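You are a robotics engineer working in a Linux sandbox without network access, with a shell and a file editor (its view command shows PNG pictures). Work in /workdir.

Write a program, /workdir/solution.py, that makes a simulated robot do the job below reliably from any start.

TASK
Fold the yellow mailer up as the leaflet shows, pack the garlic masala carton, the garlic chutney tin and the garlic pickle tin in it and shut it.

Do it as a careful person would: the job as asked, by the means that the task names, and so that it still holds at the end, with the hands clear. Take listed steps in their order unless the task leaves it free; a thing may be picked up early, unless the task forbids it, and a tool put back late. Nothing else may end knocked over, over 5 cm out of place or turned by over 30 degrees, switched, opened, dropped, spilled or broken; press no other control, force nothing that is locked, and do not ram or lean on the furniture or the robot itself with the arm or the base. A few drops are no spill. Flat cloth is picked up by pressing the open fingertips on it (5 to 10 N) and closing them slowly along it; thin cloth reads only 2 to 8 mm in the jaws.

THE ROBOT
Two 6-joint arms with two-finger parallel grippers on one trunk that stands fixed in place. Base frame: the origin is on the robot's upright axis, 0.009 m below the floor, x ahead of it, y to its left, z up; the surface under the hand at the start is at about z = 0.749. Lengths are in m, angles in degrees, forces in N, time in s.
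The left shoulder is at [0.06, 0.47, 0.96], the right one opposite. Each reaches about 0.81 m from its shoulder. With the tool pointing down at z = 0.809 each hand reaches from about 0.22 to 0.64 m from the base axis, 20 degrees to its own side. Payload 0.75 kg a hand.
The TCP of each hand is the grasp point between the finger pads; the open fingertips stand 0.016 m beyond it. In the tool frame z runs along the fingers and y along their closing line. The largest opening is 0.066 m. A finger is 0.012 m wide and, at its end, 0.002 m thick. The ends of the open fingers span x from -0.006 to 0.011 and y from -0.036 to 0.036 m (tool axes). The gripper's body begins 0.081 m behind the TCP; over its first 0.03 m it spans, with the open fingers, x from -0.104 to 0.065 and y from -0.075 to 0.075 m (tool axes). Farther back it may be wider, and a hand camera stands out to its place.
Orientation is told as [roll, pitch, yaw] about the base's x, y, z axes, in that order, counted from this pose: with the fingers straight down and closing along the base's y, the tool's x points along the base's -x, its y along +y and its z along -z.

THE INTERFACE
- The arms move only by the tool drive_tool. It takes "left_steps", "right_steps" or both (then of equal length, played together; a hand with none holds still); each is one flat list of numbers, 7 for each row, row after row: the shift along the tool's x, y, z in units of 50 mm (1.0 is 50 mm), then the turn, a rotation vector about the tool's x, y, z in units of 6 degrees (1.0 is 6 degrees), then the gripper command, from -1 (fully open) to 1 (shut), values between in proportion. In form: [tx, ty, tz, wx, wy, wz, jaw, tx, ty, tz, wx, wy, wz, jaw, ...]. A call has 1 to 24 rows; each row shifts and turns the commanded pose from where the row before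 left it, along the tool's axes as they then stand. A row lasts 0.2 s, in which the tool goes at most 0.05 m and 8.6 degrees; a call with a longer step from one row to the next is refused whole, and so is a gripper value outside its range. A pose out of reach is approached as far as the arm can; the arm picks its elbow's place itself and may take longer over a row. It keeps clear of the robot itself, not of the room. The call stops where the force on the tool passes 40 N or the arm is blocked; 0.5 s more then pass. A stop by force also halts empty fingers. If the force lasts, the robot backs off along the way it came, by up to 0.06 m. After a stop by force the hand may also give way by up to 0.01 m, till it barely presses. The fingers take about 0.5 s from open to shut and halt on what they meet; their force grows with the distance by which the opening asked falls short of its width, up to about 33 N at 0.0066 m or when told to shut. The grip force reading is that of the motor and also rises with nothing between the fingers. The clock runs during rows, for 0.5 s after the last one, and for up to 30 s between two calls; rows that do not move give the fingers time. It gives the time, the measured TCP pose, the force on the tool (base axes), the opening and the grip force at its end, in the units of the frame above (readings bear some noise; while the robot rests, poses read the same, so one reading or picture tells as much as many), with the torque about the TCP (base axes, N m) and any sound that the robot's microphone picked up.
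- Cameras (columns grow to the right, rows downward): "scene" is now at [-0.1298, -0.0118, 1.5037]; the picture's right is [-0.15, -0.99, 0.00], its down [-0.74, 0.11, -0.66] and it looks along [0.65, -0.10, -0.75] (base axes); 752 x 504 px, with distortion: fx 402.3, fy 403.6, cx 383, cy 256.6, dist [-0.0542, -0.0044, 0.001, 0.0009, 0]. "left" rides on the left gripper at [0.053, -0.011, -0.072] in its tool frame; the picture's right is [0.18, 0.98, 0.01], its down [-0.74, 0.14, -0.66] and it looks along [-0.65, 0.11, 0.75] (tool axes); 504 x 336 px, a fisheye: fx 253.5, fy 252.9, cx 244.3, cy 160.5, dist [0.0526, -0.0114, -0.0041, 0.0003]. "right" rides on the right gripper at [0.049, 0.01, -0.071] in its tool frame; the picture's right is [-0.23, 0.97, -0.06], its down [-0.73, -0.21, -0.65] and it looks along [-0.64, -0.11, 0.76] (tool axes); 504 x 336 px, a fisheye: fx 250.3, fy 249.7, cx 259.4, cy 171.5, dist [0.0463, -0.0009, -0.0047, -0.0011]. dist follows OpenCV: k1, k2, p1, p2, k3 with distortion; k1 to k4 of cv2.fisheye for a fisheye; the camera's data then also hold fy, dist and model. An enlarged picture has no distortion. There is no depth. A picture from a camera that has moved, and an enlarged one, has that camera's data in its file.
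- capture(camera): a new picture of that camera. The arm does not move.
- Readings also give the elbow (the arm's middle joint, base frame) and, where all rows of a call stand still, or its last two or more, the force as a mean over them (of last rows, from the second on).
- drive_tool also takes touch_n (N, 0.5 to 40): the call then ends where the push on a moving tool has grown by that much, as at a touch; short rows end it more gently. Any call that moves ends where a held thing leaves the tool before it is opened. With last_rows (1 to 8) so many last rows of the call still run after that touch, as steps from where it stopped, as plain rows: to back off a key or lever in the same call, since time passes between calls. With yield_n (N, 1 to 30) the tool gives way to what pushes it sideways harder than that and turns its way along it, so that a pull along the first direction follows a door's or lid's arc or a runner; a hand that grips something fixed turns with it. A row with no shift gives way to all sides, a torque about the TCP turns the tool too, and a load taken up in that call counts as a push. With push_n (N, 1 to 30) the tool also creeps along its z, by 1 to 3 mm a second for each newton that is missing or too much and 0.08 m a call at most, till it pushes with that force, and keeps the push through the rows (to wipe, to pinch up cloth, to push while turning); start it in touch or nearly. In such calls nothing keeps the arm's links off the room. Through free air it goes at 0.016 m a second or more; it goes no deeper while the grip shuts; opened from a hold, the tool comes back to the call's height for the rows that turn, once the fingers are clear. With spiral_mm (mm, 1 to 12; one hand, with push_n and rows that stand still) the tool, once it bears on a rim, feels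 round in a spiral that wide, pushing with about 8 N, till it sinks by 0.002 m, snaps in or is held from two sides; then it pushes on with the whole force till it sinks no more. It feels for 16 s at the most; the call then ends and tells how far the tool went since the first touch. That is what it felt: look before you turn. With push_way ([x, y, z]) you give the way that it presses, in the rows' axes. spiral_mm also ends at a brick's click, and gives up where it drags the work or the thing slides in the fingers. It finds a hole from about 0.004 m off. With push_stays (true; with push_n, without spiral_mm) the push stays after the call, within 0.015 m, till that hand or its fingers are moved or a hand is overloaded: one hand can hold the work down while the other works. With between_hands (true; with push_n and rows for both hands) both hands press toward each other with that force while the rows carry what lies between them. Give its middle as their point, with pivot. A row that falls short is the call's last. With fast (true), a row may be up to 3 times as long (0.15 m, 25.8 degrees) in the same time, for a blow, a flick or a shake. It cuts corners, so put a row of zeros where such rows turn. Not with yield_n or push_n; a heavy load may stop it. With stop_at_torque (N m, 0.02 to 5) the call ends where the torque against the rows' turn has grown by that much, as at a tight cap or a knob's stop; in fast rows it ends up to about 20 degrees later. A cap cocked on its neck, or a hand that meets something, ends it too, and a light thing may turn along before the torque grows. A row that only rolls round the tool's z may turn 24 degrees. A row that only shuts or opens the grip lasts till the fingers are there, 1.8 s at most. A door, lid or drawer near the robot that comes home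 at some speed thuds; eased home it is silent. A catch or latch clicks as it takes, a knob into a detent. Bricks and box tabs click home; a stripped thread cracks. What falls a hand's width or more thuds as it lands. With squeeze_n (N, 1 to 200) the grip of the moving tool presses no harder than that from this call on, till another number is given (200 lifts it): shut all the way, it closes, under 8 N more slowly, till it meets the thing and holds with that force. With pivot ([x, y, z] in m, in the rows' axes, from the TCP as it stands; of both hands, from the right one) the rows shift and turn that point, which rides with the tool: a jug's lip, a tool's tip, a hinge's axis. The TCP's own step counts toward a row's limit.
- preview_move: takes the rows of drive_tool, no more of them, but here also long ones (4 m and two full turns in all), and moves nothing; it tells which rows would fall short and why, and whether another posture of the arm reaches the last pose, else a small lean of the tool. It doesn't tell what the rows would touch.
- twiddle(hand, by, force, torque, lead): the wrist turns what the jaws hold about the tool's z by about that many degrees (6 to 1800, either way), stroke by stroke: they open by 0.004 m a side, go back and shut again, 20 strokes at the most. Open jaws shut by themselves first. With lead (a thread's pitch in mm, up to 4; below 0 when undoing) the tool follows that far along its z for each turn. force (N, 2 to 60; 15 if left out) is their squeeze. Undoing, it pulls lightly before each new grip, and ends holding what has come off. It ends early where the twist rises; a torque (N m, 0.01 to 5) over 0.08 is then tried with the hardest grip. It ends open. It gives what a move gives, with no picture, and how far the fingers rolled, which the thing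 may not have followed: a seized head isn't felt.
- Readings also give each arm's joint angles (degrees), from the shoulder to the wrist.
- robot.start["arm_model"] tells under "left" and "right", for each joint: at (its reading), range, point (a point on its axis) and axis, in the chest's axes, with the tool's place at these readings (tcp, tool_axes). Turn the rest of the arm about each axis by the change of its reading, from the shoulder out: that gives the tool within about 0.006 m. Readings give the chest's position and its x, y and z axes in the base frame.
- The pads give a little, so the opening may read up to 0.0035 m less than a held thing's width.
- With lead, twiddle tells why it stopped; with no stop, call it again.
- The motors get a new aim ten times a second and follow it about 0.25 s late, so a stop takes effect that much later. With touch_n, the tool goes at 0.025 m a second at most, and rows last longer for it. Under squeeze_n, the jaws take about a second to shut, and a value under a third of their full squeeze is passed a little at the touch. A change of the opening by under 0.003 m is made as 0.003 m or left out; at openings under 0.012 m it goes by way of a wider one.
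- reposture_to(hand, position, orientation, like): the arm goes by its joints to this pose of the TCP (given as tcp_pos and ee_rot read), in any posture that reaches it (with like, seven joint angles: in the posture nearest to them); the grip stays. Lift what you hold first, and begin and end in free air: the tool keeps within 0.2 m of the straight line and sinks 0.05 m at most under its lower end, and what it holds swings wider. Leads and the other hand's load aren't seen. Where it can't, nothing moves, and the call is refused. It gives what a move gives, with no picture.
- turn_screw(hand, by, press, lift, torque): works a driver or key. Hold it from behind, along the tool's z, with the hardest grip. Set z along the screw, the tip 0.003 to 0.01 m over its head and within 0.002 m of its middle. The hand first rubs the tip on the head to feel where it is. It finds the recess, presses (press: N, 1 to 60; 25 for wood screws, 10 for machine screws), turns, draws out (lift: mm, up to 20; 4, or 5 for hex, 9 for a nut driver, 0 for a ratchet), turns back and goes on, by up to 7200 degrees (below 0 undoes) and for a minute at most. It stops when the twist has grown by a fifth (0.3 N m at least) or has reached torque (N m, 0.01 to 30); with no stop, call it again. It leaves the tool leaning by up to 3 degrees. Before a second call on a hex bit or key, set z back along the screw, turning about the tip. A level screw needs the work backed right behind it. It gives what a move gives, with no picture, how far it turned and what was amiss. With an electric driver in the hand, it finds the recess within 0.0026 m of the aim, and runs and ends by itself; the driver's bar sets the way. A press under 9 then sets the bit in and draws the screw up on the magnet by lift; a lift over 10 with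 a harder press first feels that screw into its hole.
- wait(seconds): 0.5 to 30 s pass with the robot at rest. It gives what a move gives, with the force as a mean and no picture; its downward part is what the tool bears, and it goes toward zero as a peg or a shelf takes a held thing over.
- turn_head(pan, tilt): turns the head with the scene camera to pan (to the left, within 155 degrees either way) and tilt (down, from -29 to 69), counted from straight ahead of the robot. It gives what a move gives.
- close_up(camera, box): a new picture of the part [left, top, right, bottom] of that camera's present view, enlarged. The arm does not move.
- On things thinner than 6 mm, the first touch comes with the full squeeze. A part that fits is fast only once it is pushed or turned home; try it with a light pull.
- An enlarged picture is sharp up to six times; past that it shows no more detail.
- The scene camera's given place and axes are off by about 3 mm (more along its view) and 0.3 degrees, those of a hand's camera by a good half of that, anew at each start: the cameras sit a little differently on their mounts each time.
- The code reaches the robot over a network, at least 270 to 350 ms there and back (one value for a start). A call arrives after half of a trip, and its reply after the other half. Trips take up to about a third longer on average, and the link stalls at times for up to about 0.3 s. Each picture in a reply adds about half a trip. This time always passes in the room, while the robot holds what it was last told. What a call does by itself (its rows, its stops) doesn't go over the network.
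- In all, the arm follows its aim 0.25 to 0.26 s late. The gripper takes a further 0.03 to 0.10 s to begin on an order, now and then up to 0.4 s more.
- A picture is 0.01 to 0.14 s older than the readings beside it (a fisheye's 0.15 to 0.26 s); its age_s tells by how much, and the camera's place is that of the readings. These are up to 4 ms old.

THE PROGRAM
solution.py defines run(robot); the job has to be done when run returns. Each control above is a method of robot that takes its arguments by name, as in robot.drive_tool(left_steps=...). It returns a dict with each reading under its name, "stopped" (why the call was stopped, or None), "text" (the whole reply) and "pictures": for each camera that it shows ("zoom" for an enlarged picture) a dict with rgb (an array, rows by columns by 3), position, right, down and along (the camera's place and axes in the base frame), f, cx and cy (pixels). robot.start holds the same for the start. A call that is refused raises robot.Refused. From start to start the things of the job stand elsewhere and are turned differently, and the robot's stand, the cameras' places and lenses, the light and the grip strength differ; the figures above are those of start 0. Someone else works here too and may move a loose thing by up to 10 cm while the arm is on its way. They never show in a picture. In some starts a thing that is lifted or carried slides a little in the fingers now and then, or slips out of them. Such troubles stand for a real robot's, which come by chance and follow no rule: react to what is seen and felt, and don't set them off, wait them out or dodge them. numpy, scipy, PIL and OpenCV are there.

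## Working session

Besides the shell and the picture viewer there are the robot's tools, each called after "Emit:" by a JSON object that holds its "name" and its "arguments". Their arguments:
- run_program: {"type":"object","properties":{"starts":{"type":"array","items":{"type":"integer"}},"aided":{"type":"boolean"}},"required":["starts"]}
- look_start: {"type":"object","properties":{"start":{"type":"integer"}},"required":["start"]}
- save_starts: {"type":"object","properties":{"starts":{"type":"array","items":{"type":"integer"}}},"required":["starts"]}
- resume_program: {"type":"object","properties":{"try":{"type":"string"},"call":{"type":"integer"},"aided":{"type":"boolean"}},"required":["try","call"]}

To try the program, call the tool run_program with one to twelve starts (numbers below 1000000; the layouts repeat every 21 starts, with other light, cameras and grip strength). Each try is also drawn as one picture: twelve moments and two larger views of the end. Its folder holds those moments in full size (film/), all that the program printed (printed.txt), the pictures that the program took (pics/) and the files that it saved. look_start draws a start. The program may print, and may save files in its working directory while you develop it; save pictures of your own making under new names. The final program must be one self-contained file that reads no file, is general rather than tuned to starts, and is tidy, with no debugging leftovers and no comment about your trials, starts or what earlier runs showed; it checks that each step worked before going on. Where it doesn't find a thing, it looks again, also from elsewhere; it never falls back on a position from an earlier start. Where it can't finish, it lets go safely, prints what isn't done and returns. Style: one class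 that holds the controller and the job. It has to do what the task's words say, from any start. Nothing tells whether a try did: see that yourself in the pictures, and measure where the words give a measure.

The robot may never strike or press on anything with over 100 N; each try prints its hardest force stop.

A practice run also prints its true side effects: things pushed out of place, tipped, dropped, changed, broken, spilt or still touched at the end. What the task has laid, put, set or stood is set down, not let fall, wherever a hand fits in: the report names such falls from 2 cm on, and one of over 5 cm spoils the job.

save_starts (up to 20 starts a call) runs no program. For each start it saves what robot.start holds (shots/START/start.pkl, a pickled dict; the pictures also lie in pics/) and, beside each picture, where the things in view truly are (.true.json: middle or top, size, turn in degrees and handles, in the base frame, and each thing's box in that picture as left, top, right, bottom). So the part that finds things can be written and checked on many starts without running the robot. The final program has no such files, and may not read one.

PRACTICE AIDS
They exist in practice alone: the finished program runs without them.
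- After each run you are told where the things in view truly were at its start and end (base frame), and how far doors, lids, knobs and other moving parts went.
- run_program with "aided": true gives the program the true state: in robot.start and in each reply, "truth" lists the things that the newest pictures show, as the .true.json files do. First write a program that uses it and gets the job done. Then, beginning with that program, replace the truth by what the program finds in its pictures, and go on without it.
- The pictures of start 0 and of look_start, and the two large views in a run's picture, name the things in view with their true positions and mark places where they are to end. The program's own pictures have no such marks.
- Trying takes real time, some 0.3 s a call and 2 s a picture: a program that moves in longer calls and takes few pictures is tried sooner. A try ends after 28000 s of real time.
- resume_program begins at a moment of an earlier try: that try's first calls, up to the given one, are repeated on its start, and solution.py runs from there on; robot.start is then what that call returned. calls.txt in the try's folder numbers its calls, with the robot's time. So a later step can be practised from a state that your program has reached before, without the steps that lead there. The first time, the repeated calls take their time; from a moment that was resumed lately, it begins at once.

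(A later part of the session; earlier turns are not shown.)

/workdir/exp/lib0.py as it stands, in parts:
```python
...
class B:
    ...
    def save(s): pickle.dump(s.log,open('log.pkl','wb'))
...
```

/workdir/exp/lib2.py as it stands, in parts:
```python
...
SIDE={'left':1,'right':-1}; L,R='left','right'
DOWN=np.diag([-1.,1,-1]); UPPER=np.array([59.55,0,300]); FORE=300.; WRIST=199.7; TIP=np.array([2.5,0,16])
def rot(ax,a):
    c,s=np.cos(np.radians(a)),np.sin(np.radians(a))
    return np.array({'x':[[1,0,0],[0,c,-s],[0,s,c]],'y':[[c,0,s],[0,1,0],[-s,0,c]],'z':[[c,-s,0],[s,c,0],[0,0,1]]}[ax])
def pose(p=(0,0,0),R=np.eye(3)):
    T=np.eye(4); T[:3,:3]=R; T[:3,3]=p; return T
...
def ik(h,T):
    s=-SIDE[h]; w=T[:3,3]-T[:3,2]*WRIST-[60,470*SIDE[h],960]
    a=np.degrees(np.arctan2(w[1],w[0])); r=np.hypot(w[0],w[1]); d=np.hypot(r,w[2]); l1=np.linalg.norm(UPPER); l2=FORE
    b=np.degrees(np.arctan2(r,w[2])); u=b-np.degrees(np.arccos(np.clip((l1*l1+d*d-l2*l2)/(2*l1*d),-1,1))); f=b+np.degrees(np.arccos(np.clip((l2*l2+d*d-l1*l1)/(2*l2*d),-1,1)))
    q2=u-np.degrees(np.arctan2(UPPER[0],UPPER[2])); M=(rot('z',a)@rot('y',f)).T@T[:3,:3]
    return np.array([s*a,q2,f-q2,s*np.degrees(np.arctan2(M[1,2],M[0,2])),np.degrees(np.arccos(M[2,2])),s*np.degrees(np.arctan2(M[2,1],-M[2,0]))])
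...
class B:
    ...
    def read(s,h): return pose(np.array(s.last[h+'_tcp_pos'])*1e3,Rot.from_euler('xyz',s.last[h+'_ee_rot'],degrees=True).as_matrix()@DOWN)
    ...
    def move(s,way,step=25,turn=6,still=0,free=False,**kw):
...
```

Emit:
{"name": "resume_program", "arguments": {"try": "028_start3", "call": 38, "aided": true}}

```text
start 3: the program ran to its end; ended at 305 s after 51 calls; force stops 0; side effects: parcel right back ear is still touched; parcel left side is still touched; picture: runs/030_start3/film.png
truly, at the start (base frame, m): yellow mailer middle [0.341, 0.027, 0.741], turned -94.0 degrees; garlic masala carton middle [0.335, 0.349, 0.75], turned -116.0 degrees; yellow mailer inside top [0.345, 0.027, 0.743], turned -94.0 degrees; garlic chutney tin middle [0.393, -0.288, 0.749], turned -113.0 degrees; garlic pickle tin middle [0.505, -0.345, 0.751], turned 167.0 degrees; yellow mailer left outer wall middle [0.35, 0.157, 0.741], turned to 0.0 degrees (shut 90.0, open 0.0); yellow mailer left wall top middle [0.353, 0.192, 0.741], turned to 0.0 degrees (shut 90.0, open 0.0); yellow mailer left front ear middle [0.258, 0.156, 0.741], turned to -0.0 degrees (shut 90.0, open 0.0); yellow mailer right inner wall middle [0.328, -0.171, 0.741], turned to 0.0 degrees (shut 90.0, open 0.0); yellow mailer right wall top middle [0.33, -0.137, 0.741], turned to 0.0 degrees (shut 90.0, open 0.0); yellow mailer front wall middle [0.249, 0.034, 0.741], turned to 0.0 degrees (shut 90.0, open 0.0); yellow mailer left back ear middle [0.441, 0.143, 0.741], turned to 0.0 degrees (shut 90.0, open 0.0); yellow mailer right outer wall middle [0.332, -0.102, 0.741], turned to 0.0 degrees (shut 90.0, open 0.0); yellow mailer left inner wall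 middle [0.355, 0.226, 0.741], turned to 0.0 degrees (shut 90.0, open 0.0); yellow mailer back wall middle [0.434, 0.021, 0.741], turned to -0.0 degrees (shut 90.0, open 0.0); yellow mailer right front ear middle [0.241, -0.089, 0.741], turned to -0.0 degrees (shut 90.0, open 0.0)
truly, at the end (base frame, m): yellow mailer middle [0.375, 0.002, 0.742], turned -92.0 degrees; garlic masala carton middle [0.335, 0.349, 0.75], turned -116.0 degrees; yellow mailer inside top [0.379, 0.002, 0.743], turned -92.0 degrees; garlic chutney tin middle [0.399, -0.447, 0.749], turned -112.0 degrees; garlic pickle tin middle [0.505, -0.345, 0.751], turned 167.0 degrees; yellow mailer right back ear middle [0.442, -0.121, 0.772], turned to -18.8 degrees (shut 90.0, open 0.0); yellow mailer left wall top middle [0.381, 0.167, 0.741], turned to 0.3 degrees (shut 90.0, open 0.0); yellow mailer left outer wall middle [0.38, 0.132, 0.741], turned to 0.2 degrees (shut 90.0, open 0.0); yellow mailer left inner wall middle [0.383, 0.202, 0.742], turned to -0.0 degrees (shut 90.0, open 0.0); yellow mailer left back ear middle [0.442, 0.123, 0.771], turned to 0.8 degrees (shut 90.0, open 0.0); yellow mailer right lid wing middle [0.437, -0.11, 0.866], turned to 0.0 degrees (shut 90.0, open 0.0); yellow mailer right outer wall middle [0.37, -0.127, 0.742], turned to 0.0 degrees (shut 90.0, open 0.0); yellow mailer right wall top middle [0.369, -0.162, 0.743], turned to -0.0 degrees (shut 90.0, open 0.0); yellow mailer left front ear middle [0.288, 0.128, 0.742], turned to 0.8 degrees (shut 90.0, open 0.0); yellow mailer right inner wall middle [0.368, -0.197, 0.743], turned to -0.0 degrees (shut 90.0, open 0.0); yellow mailer back wall middle [0.437, 0.0, 0.774], turned to 88.5 degrees (shut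 90.0, open 0.0)
truly, parts that move: yellow mailer left outer wall turns from 90 (shut) to 0 (open) degrees: 0 at the start, 0 to 0.9 on the way, 0.2 at the end; yellow mailer left wall top turns from 90 (shut) to 0 (open) degrees: 0 at the start, 0 to 0.3 on the way, 0.3 at the end; yellow mailer left front ear turns from 90 (shut) to 0 (open) degrees: -0 at the start, -0 to 0.8 on the way, 0.8 at the end; yellow mailer right inner wall turns from 90 (shut) to 0 (open) degrees: 0 at the start, 0 to 0 on the way, -0 at the end; yellow mailer right wall top turns from 90 (shut) to 0 (open) degrees: 0 at the start, 0 to 0 on the way, -0 at the end; yellow mailer front wall turns from 90 (shut) to 0 (open) degrees: 0 at the start, 0 to 0 on the way, 0 at the end; yellow mailer left back ear turns from 90 (shut) to 0 (open) degrees: 0 at the start, 0 to 0.9 on the way, 0.8 at the end; yellow mailer right outer wall turns from 90 (shut) to 0 (open) degrees: 0 at the start, 0 to 0 on the way, 0 at the end
shut w1.8 f33.0 #42 re[ 1. -1.2 -1.9] M[1 0 2] y-2 t1 rbe42
30 w1.8 f32.8 #43 re[2. 0.2 0.6] M[1 0 0] y-3 bw27 rbe38
[-0.1  0.  -0.4 -0.6 -0.1  1.8] [0.1, 0.36, 0.28]
60 w2.1 f33.3 #44 re[ 2. -0.6 2.4] M[0 0 1] y-3 bw56 rbe33
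[ 0.  -0.3 -0.2  0.1 -0.3  1.7] [-0.12, 0.24, -0.08]
90 w2.1 f32.9 #45 re[ 3.1 -0.5 2.6] M[1 0 0] y-3 bw84 rbe28
[-0.3 -0.5 -0.4 -0.6 -0.8  3.2] [0.2, 0.34, 0.0]
0s held d6 3.2 #45 M[1 0 0] y-3 bw84 rbe28
back d6 1.4 #46 M[1 0 0] y-3 bw40 rbe36
rest d6 0.6 #48 M[1 0 0] y-3 bw34 rbe30
cycles held d6 1.6 #54 M[0 0 0] y-3 bw87 rbe27
back d6 1.0 #55 M[0 0 0] y-3 bw43 rbe35
rest d6 1.0 #57 M[0 0 0] y-3 bw40 rbe30
30s held d6 1.7 #61 M[0 0 0] y-3 bw88 rbe27
back d6 0.9 #62 M[0 0 0] y-3 bw47 rbe34
rest d6 0.9 #64 M[0 0 0] y-3 bw44 rbe30
120s held d6 1.8 #70 M[0 0 0] y-3 bw87 rbe27
back d6 0.4 #71 M[1 0 0] y-3 bw53 rbe34
rest d6 0.5 #73 M[1 0 0] y-3 bw44 rbe30
bigcycles held d6 2.1 #80 M[1 0 0] y-3 bw86 rbe27
back d6 0.5 #81 M[1 0 1] y-3 bw48 rbe34
rest d6 0.6 #83 M[1 0 0] y-3 bw34 rbe30
e0 #87 re[2.6 0.4 1.2] M[1 0 1] y-2 t1 rbe1
e-20 w1.8 f32.8 #89 re[ 2.7 1.5 -1.3] M[2 0 1] y-2 bw88 rbe-19
MARK creep 89
```

```bash
cd /workdir
cat > tools/geo.py <<'E'
import numpy as np
G={}; s=open('/workdir/exp/lib2.py').read(); exec(s,G); globals().update({k:G[k] for k in 'fk ik pose rot Rot DOWN cs sn SIDE L R TIP'.split()})
def box(x,y,z,n=4): return np.array(np.meshgrid(np.linspace(*x,n),np.linspace(*y,2*n),np.linspace(*z,n))).reshape(3,-1).T
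PARTS=dict(rail=box((-22,26),(-75,75),(-105,-74)),cam=box((42,65),(-20,20),(-95,-70)),d405=box((-108,-60),(-23,23),(-130,-88)),motor=box((-32,32),(-32,32),(-225,-110)))
H=dict(b=(None,61.5,0),f=(None,61.5,180),l=('b',124.8,0),k=('l',244.8,0),be=('b',95,90),fe=('f',95,90),w=('l',87,90),o=(None,98.1,90),t=('o',161.3,90),i=('t',168.1,90))
def frame(n,A):
    if n is None: return np.eye(4)
    p,d,az=H[n]; Z=pose(R=rot('z',az))@pose([d,0,0]); return frame(p,A)@Z@pose(R=rot('y',-A.get(n,0)))@np.linalg.inv(Z)
def hand(p,tilt,az,spin): return pose(p,rot('z',az-90)@rot('x',-tilt)@rot('z',spin)@DOWN)
def lidgap(P,A):
    Q=(np.linalg.inv(frame('l',A))@np.c_[P,np.ones(len(P))].T).T
    w=np.interp(Q[:,0],(127,139,150,176,217,237.5,300),(87,112,122,140,140,87,82))
    return np.maximum.reduce([abs(Q[:,2]),abs(Q[:,1])-w,125-Q[:,0],Q[:,0]-300]).min() if not((Q[:,2]<0)&(Q[:,2]>-25)&(abs(Q[:,1])<w)&(Q[:,0]>125)&(Q[:,0]<300)).any() else -5
def path(Ts,As,X=380,Y=0,yaw=0,flip=0,show=False):
    """left hand; margins along a list of mailer-frame tip poses"""
    M=pose([X,Y,741.3],rot('z',yaw)); m={}; q0=None
    for T,A in zip(Ts,As):
        Tm=T@pose(-TIP); W=M@Tm; q=ik(L,W)
        c=[q,q*[1,1,1,1,-1,1]+[0,0,0,180,0,180]]
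        if q0 is None: q=(c[flip]+180)%360-180
        else: q=min([q0+(k-q0+180)%360-180 for k in c],key=lambda k:abs(k-q0).sum())
        q0=q; Pm=np.vstack(list(PARTS.values()))@Tm[:3,:3].T+Tm[:3,3]; P=Pm@M[:3,:3].T+M[:3,3]
        v=dict(j2=70-q[1],j3=q[2]-20,j5=min(126-q[4],q[4]+105),sing=abs(q[4])-10,roll=175-max(abs(q[3]),abs(q[5])),table=Pm[:,2].min()-2,deck=np.maximum(P[:,0]-178,P[:,2]-833).min()-5,lid=lidgap(Pm,A)+5)
        if show: print({k:round(x) for k,x in A.items()},q.round(),{k:round(x) for k,x in v.items() if x<15})
        for k in v: m[k]=min(m.get(k,99),round(v[k]))
    return m
def between(keys,n=4):
    return [{k:a.get(k,0)+(b.get(k,0)-a.get(k,0))*t for k in {*a,*b}} for a,b in zip(keys,keys[1:]) for t in np.arange(n)/n]+[keys[-1]]
def pinch(panel,xy,az,spin,keys,n=4,**k):
    As=between(keys,n); return path([frame(panel,A)@hand([*xy,0],90,az,spin) for A in As],As,**k)
def top(res,n=6):
    for k,m in sorted(res,key=lambda r:sum(np.exp(-v/8) for v in r[1].values()))[:n]: print(k,{a:v for a,v in m.items() if v<20})
E
cat > /tmp/g2.py <<'E'
import sys,itertools as it; sys.path.insert(0,'tools')
from geo import *
for w,sx in(('b',1),('f',-1)):
  res=[]; e=w+'e'
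  for psi,spin,flip,X,e0,e1,e2 in it.product((10,20,30,40,50),(0,180),(0,1),(310,350,390) if sx>0 else (370,400,430),(48,),(25,0),(0,-18)):
    B={'b':85} if sx<0 else {}
    keys=[{**B,w:0,e:e0},{**B,w:70,e:e1},{**B,w:140,e:e2}]
    res.append(((psi,spin,flip,X,e0,e1,e2),pinch(e,(sx*103,120),90-sx*psi,spin,keys,X=X,flip=flip)))
  print('wall',w); top(res)
  res=[]
  for psi,spin,flip,X,Y in it.product((30,40,50,60,75,90),(0,180),(0,1),(310,350,390),(0,50)):
    keys=[{'b':82,w:82,e:0},{'b':82,w:82,e:138}]
    res.append(((psi,spin,flip,X,Y),pinch(e,(sx*98,128),90-sx*psi,spin,keys,n=8,X=X,Y=Y,flip=flip)))
  print('ear',w); top(res,8)
E
python /tmp/g2.py
```

```text
wall b
(30, 0, 1, 310, 48, 0, -18) {'j2': 14, 'roll': 3, 'table': 13}
(30, 0, 1, 310, 48, 25, -18) {'j2': 14, 'roll': 3, 'table': 13}
(20, 0, 1, 310, 48, 0, -18) {'roll': 8, 'table': 3}
(20, 0, 1, 310, 48, 25, -18) {'roll': 8, 'table': 3}
(20, 0, 1, 350, 48, 0, -18) {'j2': 16, 'roll': 4, 'table': 3}
(20, 0, 1, 350, 48, 25, -18) {'j2': 16, 'roll': 4, 'table': 3}
ear b
(30, 0, 1, 310, 50) {'j2': 15, 'j5': 15, 'lid': 15}
(30, 0, 1, 350, 50) {'j2': 12, 'j5': 15, 'lid': 15}
(40, 0, 1, 310, 50) {'sing': 13, 'lid': 7}
(30, 0, 1, 390, 50) {'j2': 8, 'j5': 15, 'lid': 15}
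(40, 0, 1, 350, 50) {'j2': 17, 'sing': 9, 'lid': 7}
(90, 0, 0, 310, 50) {'lid': 0}
(90, 0, 0, 350, 50) {'lid': 0}
(90, 0, 0, 310, 0) {'lid': 0}
wall f
(20, 180, 1, 430, 48, 0, -18) {'sing': 18, 'table': 3, 'deck': -10}
(20, 180, 1, 430, 48, 25, -18) {'sing': 18, 'table': 3, 'deck': -10}
(10, 180, 1, 430, 48, 0, -18) {'sing': 16, 'table': -14, 'deck': 10}
(10, 180, 1, 430, 48, 25, -18) {'j2': 18, 'sing': 16, 'table': -14, 'deck': 10}
(10, 180, 1, 400, 48, 0, -18) {'sing': 17, 'table': -14, 'deck': -15}
(10, 180, 1, 400, 48, 25, -18) {'sing': 17, 'table': -14, 'deck': -15}
ear f
(90, 0, 0, 390, 50) {}
(90, 0, 0, 390, 0) {}
(90, 180, 0, 310, 0) {'deck': 18}
(90, 180, 0, 310, 50) {'roll': 18, 'deck': 18}
(90, 0, 0, 350, 50) {'deck': 18}
(90, 180, 0, 350, 0) {'roll': 15, 'deck': 18}
(90, 0, 0, 350, 0) {'roll': 17, 'deck': 18}
(90, 180, 0, 390, 0) {'roll': 10}
```

```bash
cd /workdir && cat > /tmp/g3.py <<'E'
import sys,itertools as it; sys.path.insert(0,'tools')
from geo import *
B={'b':83}
for flip in(0,1):
  res=[]
  for psi,spin,X,e0,e2 in it.product((0,10,20,30,40,50,60),(0,180),(380,410),(40,50,65,80),(-15,0,20,40,60)):
    keys=[{**B,'f':0,'fe':e0},{**B,'f':100,'fe':e2}]
    res.append(((psi,spin,flip,X,e0,e2),pinch('fe',(-103,122),90+psi,spin,keys,n=6,X=X,flip=flip)))
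  print('stage1'); top(res)
  res=[]
  for psi,spin,X,e0,e2 in it.product((20,30,40,50,60),(0,180),(380,410,430),(50,65,80),(-15,0)):
    keys=[{**B,'f':0,'fe':e0},{**B,'f':70,'fe':25},{**B,'f':140,'fe':e2}]
    res.append(((psi,spin,flip,X,e0,e2),pinch('fe',(-103,122),90+psi,spin,keys,n=4,X=X,flip=flip)))
  print('single'); top(res)
res=[]
for psi,spin,X,a0 in it.product((30,40,50,60,70),(0,180),(380,410),(45,55)):
    res.append(((psi,spin,X,a0),pinch('fe',(-103,122),90+psi,spin,[{**B,'f':a0},{**B,'f':140,'fe':-10}],n=6,X=X)))
print('stage2'); top(res)
E
python /tmp/g3.py
```

```text
stage1
(40, 0, 0, 410, 80, 20) {'sing': 6, 'table': 7, 'deck': 5}
(50, 0, 0, 410, 80, 20) {'sing': 2, 'roll': 18, 'deck': -1, 'lid': 19}
(50, 0, 0, 410, 80, 40) {'sing': 9, 'roll': 18, 'deck': -1, 'lid': 0}
(50, 0, 0, 410, 80, 60) {'j2': 11, 'sing': 16, 'roll': 18, 'table': 19, 'deck': -1, 'lid': 0}
(40, 0, 0, 410, 80, 40) {'j2': 18, 'sing': 10, 'table': -2, 'deck': 5, 'lid': 0}
(30, 0, 0, 410, 80, 0) {'sing': 2, 'table': -8, 'deck': 14}
single
(50, 0, 0, 430, 80, -15) {'sing': -5, 'roll': 17, 'deck': 6, 'lid': 17}
(20, 180, 0, 430, 80, -15) {'sing': 15, 'roll': 3, 'table': -2, 'deck': 0}
(50, 0, 0, 430, 80, 0) {'j2': 13, 'sing': -5, 'roll': 17, 'table': 1, 'deck': 6, 'lid': 15}
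(20, 180, 0, 430, 65, -15) {'sing': -7, 'table': -2, 'deck': -4}
(50, 0, 0, 430, 65, -15) {'sing': -6, 'roll': -7, 'deck': -1, 'lid': 17}
(50, 0, 0, 410, 65, -15) {'sing': -4, 'roll': 4, 'deck': -10, 'lid': 17}
stage1
(40, 0, 1, 410, 80, 0) {'sing': 1, 'table': 17, 'deck': 5}
(40, 0, 1, 410, 80, -15) {'sing': 0, 'table': 19, 'deck': 5}
(40, 0, 1, 410, 65, 20) {'sing': 0, 'table': 7, 'deck': 5}
(50, 0, 1, 410, 80, -15) {'sing': -5, 'deck': -1}
(50, 0, 1, 410, 80, 0) {'sing': -5, 'deck': -1}
(30, 0, 1, 410, 65, -15) {'sing': 2, 'table': -7, 'deck': 14}
single
(40, 0, 1, 430, 80, -15) {'sing': 2, 'table': 11}
(40, 0, 1, 430, 65, -15) {'sing': 0, 'table': 11, 'deck': 16}
(40, 0, 1, 410, 80, -15) {'sing': 3, 'table': 11, 'deck': 5}
(40, 0, 1, 410, 65, -15) {'sing': 2, 'table': 11, 'deck': 5}
(50, 0, 1, 410, 80, -15) {'sing': -6, 'deck': -1, 'lid': 17}
(50, 0, 1, 430, 65, -15) {'sing': -6, 'deck': -1, 'lid': 17}
stage2
(40, 0, 410, 55) {'roll': 18, 'table': 4}
(50, 0, 410, 55) {'sing': 15, 'roll': 2, 'table': 16, 'deck': 18, 'lid': 16}
(40, 0, 410, 45) {'roll': 7, 'table': -2, 'deck': 12}
(40, 0, 380, 55) {'roll': 11, 'table': 4, 'deck': -5}
(70, 180, 410, 55) {'j2': 12, 'sing': -2, 'deck': 10, 'lid': 0}
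(60, 180, 410, 45) {'j2': 17, 'sing': 0, 'roll': 7, 'deck': 0, 'lid': 0}
```

```bash
cd /workdir && cat > /tmp/g4.py <<'E'
import sys,itertools as it; sys.path.insert(0,'tools')
from geo import *
B={'b':83}
if sys.argv[1]=='f':
 for flip in(0,1):
  res=[]
  for psi,spin,X,Y,yaw,e0,e1 in it.product((25,35,45),(0,180),(380,415),(-40,40),(-30,-15,0,15,30),(50,70),(0,30)):
    keys=[{**B,'f':0,'fe':e0},{**B,'f':70,'fe':e1},{**B,'f':140,'fe':-15}]
    res.append(((psi,spin,flip,X,Y,yaw,e0,e1),pinch('fe',(-103,122),90+psi,spin,keys,n=4,X=X,Y=Y,yaw=yaw,flip=flip)))
  print('front'); top(res,5); top([r for r in res if r[0][5]==0],3)
else:
 for flip in(0,1):
  res=[]
  for psi,spin,X,Y,yaw,e0,e1 in it.product((25,35,45),(0,180),(300,340),(-40,40),(-30,-15,0,15,30),(50,70),(0,30)):
    keys=[{'b':0,'be':e0},{'b':70,'be':e1},{'b':140,'be':-15}]
    res.append(((psi,spin,flip,X,Y,yaw,e0,e1),pinch('be',(103,122),90-psi,spin,keys,n=4,X=X,Y=Y,yaw=yaw,flip=flip)))
  print('back'); top(res,5); top([r for r in res if r[0][5]==0],3)
E
export OMP_NUM_THREADS=1; python /tmp/g4.py f > /tmp/f.txt & python /tmp/g4.py b; wait; cat /tmp/f.txt
```

```text
back
(35, 180, 0, 340, 40, 15, 50, 0) {'roll': 6, 'table': 0}
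(35, 180, 0, 300, 40, 0, 50, 0) {'j2': 16, 'roll': 5, 'table': 0}
(35, 180, 0, 340, 40, 0, 50, 0) {'j2': 10, 'roll': 1, 'table': 0}
(35, 180, 0, 340, 40, 15, 50, 30) {'sing': 18, 'roll': 6, 'table': -4}
(35, 180, 0, 300, 40, 0, 50, 30) {'j2': 16, 'roll': 5, 'table': -4}
(35, 180, 0, 300, 40, 0, 50, 0) {'j2': 16, 'roll': 5, 'table': 0}
(35, 180, 0, 340, 40, 0, 50, 0) {'j2': 10, 'roll': 1, 'table': 0}
(35, 180, 0, 300, 40, 0, 50, 30) {'j2': 16, 'roll': 5, 'table': -4}
back
(35, 0, 1, 340, 40, 15, 50, 0) {'roll': 6, 'table': 13}
(35, 0, 1, 340, 40, 15, 50, 30) {'sing': 18, 'roll': 6, 'table': 13}
(35, 0, 1, 300, 40, 0, 50, 0) {'j2': 15, 'roll': 5, 'table': 13}
(35, 0, 1, 300, 40, 0, 50, 30) {'j2': 15, 'roll': 5, 'table': 13}
(25, 0, 1, 340, 40, 15, 50, 0) {'roll': 10, 'table': 3}
(35, 0, 1, 300, 40, 0, 50, 0) {'j2': 15, 'roll': 5, 'table': 13}
(35, 0, 1, 300, 40, 0, 50, 30) {'j2': 15, 'roll': 5, 'table': 13}
(25, 0, 1, 300, 40, 0, 50, 0) {'roll': 9, 'table': 3}
front
(45, 0, 0, 380, 40, -30, 50, 0) {'j2': 9, 'table': 6}
(45, 0, 0, 380, 40, -30, 50, 30) {'j2': 9, 'table': 6}
(35, 0, 0, 415, 40, -15, 50, 0) {'j2': 18, 'roll': 18, 'table': 0}
(35, 0, 0, 380, 40, -30, 50, 0) {'j2': 11, 'table': 0}
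(45, 0, 0, 380, 40, -30, 70, 0) {'j2': 9, 'sing': 17, 'roll': 2}
(25, 180, 0, 415, -40, 0, 70, 30) {'sing': 3, 'table': 3, 'deck': -21}
(25, 180, 0, 415, 40, 0, 70, 0) {'sing': 2, 'table': 3, 'deck': -21}
(25, 180, 0, 415, 40, 0, 70, 30) {'sing': 2, 'table': 3, 'deck': -21}
front
(25, 180, 1, 415, 40, -15, 50, 0) {'j2': 19, 'table': 3, 'deck': 15}
(25, 180, 1, 380, 40, -30, 50, 0) {'j2': 13, 'j5': 18, 'table': 3}
(25, 180, 1, 415, 40, -15, 50, 30) {'j2': 19, 'table': 3, 'deck': 15}
(35, 180, 1, 380, 40, -30, 50, 0) {'j2': 11, 'j5': 13, 'table': 13, 'lid': 8}
(35, 180, 1, 380, 40, -30, 50, 30) {'j2': 11, 'j5': 13, 'table': 13, 'lid': 8}
(45, 0, 1, 415, 40, 0, 70, 30) {'sing': -3, 'deck': 6}
(45, 0, 1, 415, -40, 0, 70, 30) {'sing': -4, 'deck': 6}
(35, 0, 1, 415, -40, 0, 70, 30) {'sing': -4, 'table': -4, 'deck': 14}
```

```bash
cd /workdir && sed -i "s/cam=box((42,65),(-20,20),(-95,-70))/cam=box((40,62),(-20,20),(-83,-61))/" tools/geo.py && cat > /tmp/g5.py <<'E'
import sys,itertools as it; sys.path.insert(0,'tools')
import geo
from geo import *
if sys.argv[1]=='w':
  res=[]
  for psi,X,Y,yaw,e0 in it.product((24,28,32),(300,330,360),(0,50),(-15,0,10,20),(44,48,54)):
    keys=[{'b':0,'be':e0},{'b':70,'be':20},{'b':142,'be':-16}]
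    res.append(((psi,X,Y,yaw,e0),pinch('be',(103,120),90-psi,0,keys,n=4,X=X,Y=Y,yaw=yaw,flip=1)))
  print('back'); top(res,6); top([r for r in res if r[0][3]==0],3)
  res=[]
  for psi,X,Y,yaw,e0 in it.product((42,46,50),(380,400,420),(40,80,120),(-28,-20,-12),(52,58)):
    keys=[{'b':83,'f':0,'fe':e0},{'b':83,'f':70,'fe':20},{'b':83,'f':142,'fe':-16}]
    res.append(((psi,X,Y,yaw,e0),pinch('fe',(-103,120),90+psi,0,keys,n=4,X=X,Y=Y,yaw=yaw,flip=0)))
  print('front'); top(res,8)
else:
  old=geo.lidgap
  geo.lidgap=lambda P,A:min(old(P,A),np.maximum.reduce([abs(P[:,0]+67)-8,abs(P[:,1])-151,P[:,2]-62]).min())
  for flip in(0,1):
    res=[]
    for psi,X,Y,yaw,a in it.product((30,35,40,45,50),(310,340,370),(0,50),(0,),(74,80)):
      res.append(((flip,psi,X,Y,yaw,a),pinch('be',(101,128),90-psi,0,[{'b':a,'be':0},{'b':a,'be':132}],n=14,X=X,Y=Y,yaw=yaw,flip=flip)))
    print('ear'); top(res,4); top([r for r in res if r[0][3]==0],4)
E
export OMP_NUM_THREADS=1; python /tmp/g5.py w > /tmp/f.txt & python /tmp/g5.py b; wait; cat /tmp/f.txt
```

```text
ear
(0, 50, 370, 50, 0, 74) {'sing': 4, 'lid': 0}
(0, 50, 370, 0, 0, 74) {'j2': 10, 'sing': 7, 'lid': 0}
(0, 50, 340, 0, 0, 74) {'j2': 14, 'sing': 4, 'lid': 0}
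(0, 45, 370, 0, 0, 74) {'j2': 9, 'sing': -2, 'lid': 11}
(0, 50, 370, 0, 0, 74) {'j2': 10, 'sing': 7, 'lid': 0}
(0, 50, 340, 0, 0, 74) {'j2': 14, 'sing': 4, 'lid': 0}
(0, 45, 370, 0, 0, 74) {'j2': 9, 'sing': -2, 'lid': 11}
(0, 50, 310, 0, 0, 74) {'j2': 18, 'sing': 1, 'lid': 0}
ear
(1, 35, 310, 50, 0, 74) {'sing': 8, 'lid': 12}
(1, 40, 310, 50, 0, 80) {'sing': 9, 'lid': 8}
(1, 30, 310, 50, 0, 74) {'sing': 17, 'table': 18, 'lid': 7}
(1, 30, 340, 50, 0, 74) {'j2': 18, 'sing': 14, 'table': 18, 'lid': 7}
(1, 40, 310, 0, 0, 80) {'j2': 15, 'j5': 19, 'sing': 6, 'lid': 8}
(1, 35, 310, 0, 0, 74) {'j2': 13, 'j5': 15, 'sing': 5, 'lid': 12}
(1, 30, 310, 0, 0, 74) {'j2': 11, 'j5': 13, 'sing': 13, 'table': 18, 'lid': 7}
(1, 35, 310, 0, 0, 80) {'j2': 13, 'j5': 16, 'sing': 14, 'lid': 2}
back
(32, 360, 50, 20, 48) {'roll': 11, 'table': 9}
(28, 360, 50, 20, 44) {'roll': 19, 'table': 5}
(28, 330, 50, 10, 44) {'roll': 17, 'table': 5}
(32, 360, 50, 20, 44) {'roll': 17, 'table': 5}
(32, 330, 50, 10, 48) {'roll': 10, 'table': 9}
(28, 300, 50, 0, 44) {'roll': 16, 'table': 5}
(28, 300, 50, 0, 44) {'roll': 16, 'table': 5}
(32, 300, 50, 0, 48) {'j2': 18, 'roll': 9, 'table': 9}
(28, 300, 50, 0, 48) {'roll': 11, 'table': 5}
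front
(42, 380, 120, -28, 58) {'j2': 15, 'table': 16}
(46, 380, 120, -28, 58) {'j2': 15, 'table': 18}
(42, 400, 120, -20, 58) {'j2': 18, 'table': 16}
(42, 420, 120, -20, 58) {'j2': 15, 'table': 16}
(42, 400, 120, -20, 52) {'j2': 18, 'table': 12}
(42, 380, 120, -28, 52) {'j2': 15, 'table': 12}
(42, 400, 120, -28, 58) {'j2': 12, 'table': 16}
(42, 380, 80, -28, 58) {'j2': 13, 'table': 16}
```

```bash
cd /workdir
python - <<'E'
import json,numpy as np
for n in range(20):
    T={t['name']:t for t in json.load(open(f'shots/{n}/pics/000_scene.true.json'))['things']}
    m=T['yellow mailer']; c=np.array(m['centre'])*1e3; a=np.radians(m['yaw']+90)
    print(n,c.round().astype(int),round(m['yaw']+90),'leaf',(c[:2]+376*np.array([np.cos(a),np.sin(a)])).round().astype(int),[(k.split()[1][:3],*(np.array(t['centre'][:2])*1e3).round().astype(int).tolist()) for k,t in T.items() if k.startswith('garlic')])
E
```

```text
0 [ 385 -125  751] -14 leaf [ 750 -216] [('mas', 431, -356), ('chu', 655, 153), ('pic', 251, -498)]
1 [330 -29 733] 2 leaf [706 -16] [('mas', 367, -367), ('chu', 464, 240), ('pic', 583, -153)]
2 [255  16 733] 5 leaf [630  49] [('mas', 487, -255), ('chu', 466, -175), ('pic', 539, 352)]
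3 [341  27 741] -4 leaf [716   1] [('mas', 335, 349), ('chu', 393, -288), ('pic', 505, -345)]
4 [305 143 736] 11 leaf [674 215] [('mas', 401, -194), ('chu', 572, -171), ('pic', 368, 451)]
5 [ 316 -103  733] -18 leaf [ 674 -219] [('mas', 422, -447), ('chu', 625, 207), ('pic', 241, -396)]
6 [349  83 739] 8 leaf [721 135] [('mas', 600, -141), ('chu', 398, 481), ('pic', 503, -187)]
7 [293  86 745] -2 leaf [669  73] [('mas', 432, -348), ('chu', 511, -147), ('pic', 346, 410)]
8 [343  28 733] 26 leaf [681 193] [('mas', 637, -146), ('chu', 596, -352), ('pic', 482, 329)]
9 [346 134 744] 21 leaf [697 269] [('mas', 477, -107), ('chu', 302, -186), ('pic', 326, 477)]
10 [289  17 733] 5 leaf [664  50] [('mas', 392, 355), ('chu', 573, -201), ('pic', 437, -209)]
11 [335  18 733] 36 leaf [639 239] [('mas', 313, 273), ('chu', 483, -380), ('pic', 673, -207)]
12 [ 270 -108  742] 10 leaf [640 -43] [('mas', 569, -230), ('chu', 322, 317), ('pic', 439, -325)]
13 [239  29 738] 22 leaf [588 170] [('mas', 430, 324), ('chu', 678, -166), ('pic', 586, -187)]
14 [278  23 732] 31 leaf [600 217] [('mas', 430, 392), ('chu', 212, -271), ('pic', 380, -308)]
15 [335  34 745] -13 leaf [701 -51] [('mas', 442, -309), ('chu', 551, 315), ('pic', 417, -227)]
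16 [307  73 743] 17 leaf [667 183] [('mas', 358, 380), ('chu', 460, -211), ('pic', 551, -266)]
17 [250  -4 732] 18 leaf [608 112] [('mas', 499, 284), ('chu', 539, -244), ('pic', 416, -357)]
18 [290 -37 739] 15 leaf [653  60] [('mas', 579, -212), ('chu', 605, -328), ('pic', 291, 337)]
19 [337  -9 742] -4 leaf [712 -35] [('mas', 586, 274), ('chu', 577, -268), ('pic', 426, -250)]
```

```bash
cd /workdir && python - <<'E'
import pickle,numpy as np
from PIL import Image
ims=[pickle.load(open(f'shots/{n}/start.pkl','rb'))['pictures']['scene']['rgb'][:400] for n in(11,13,14,2)]
Image.fromarray(np.vstack([np.hstack(ims[:2]),np.hstack(ims[2:])])).save('v/a.png')
E
```

```text
(no output)
```

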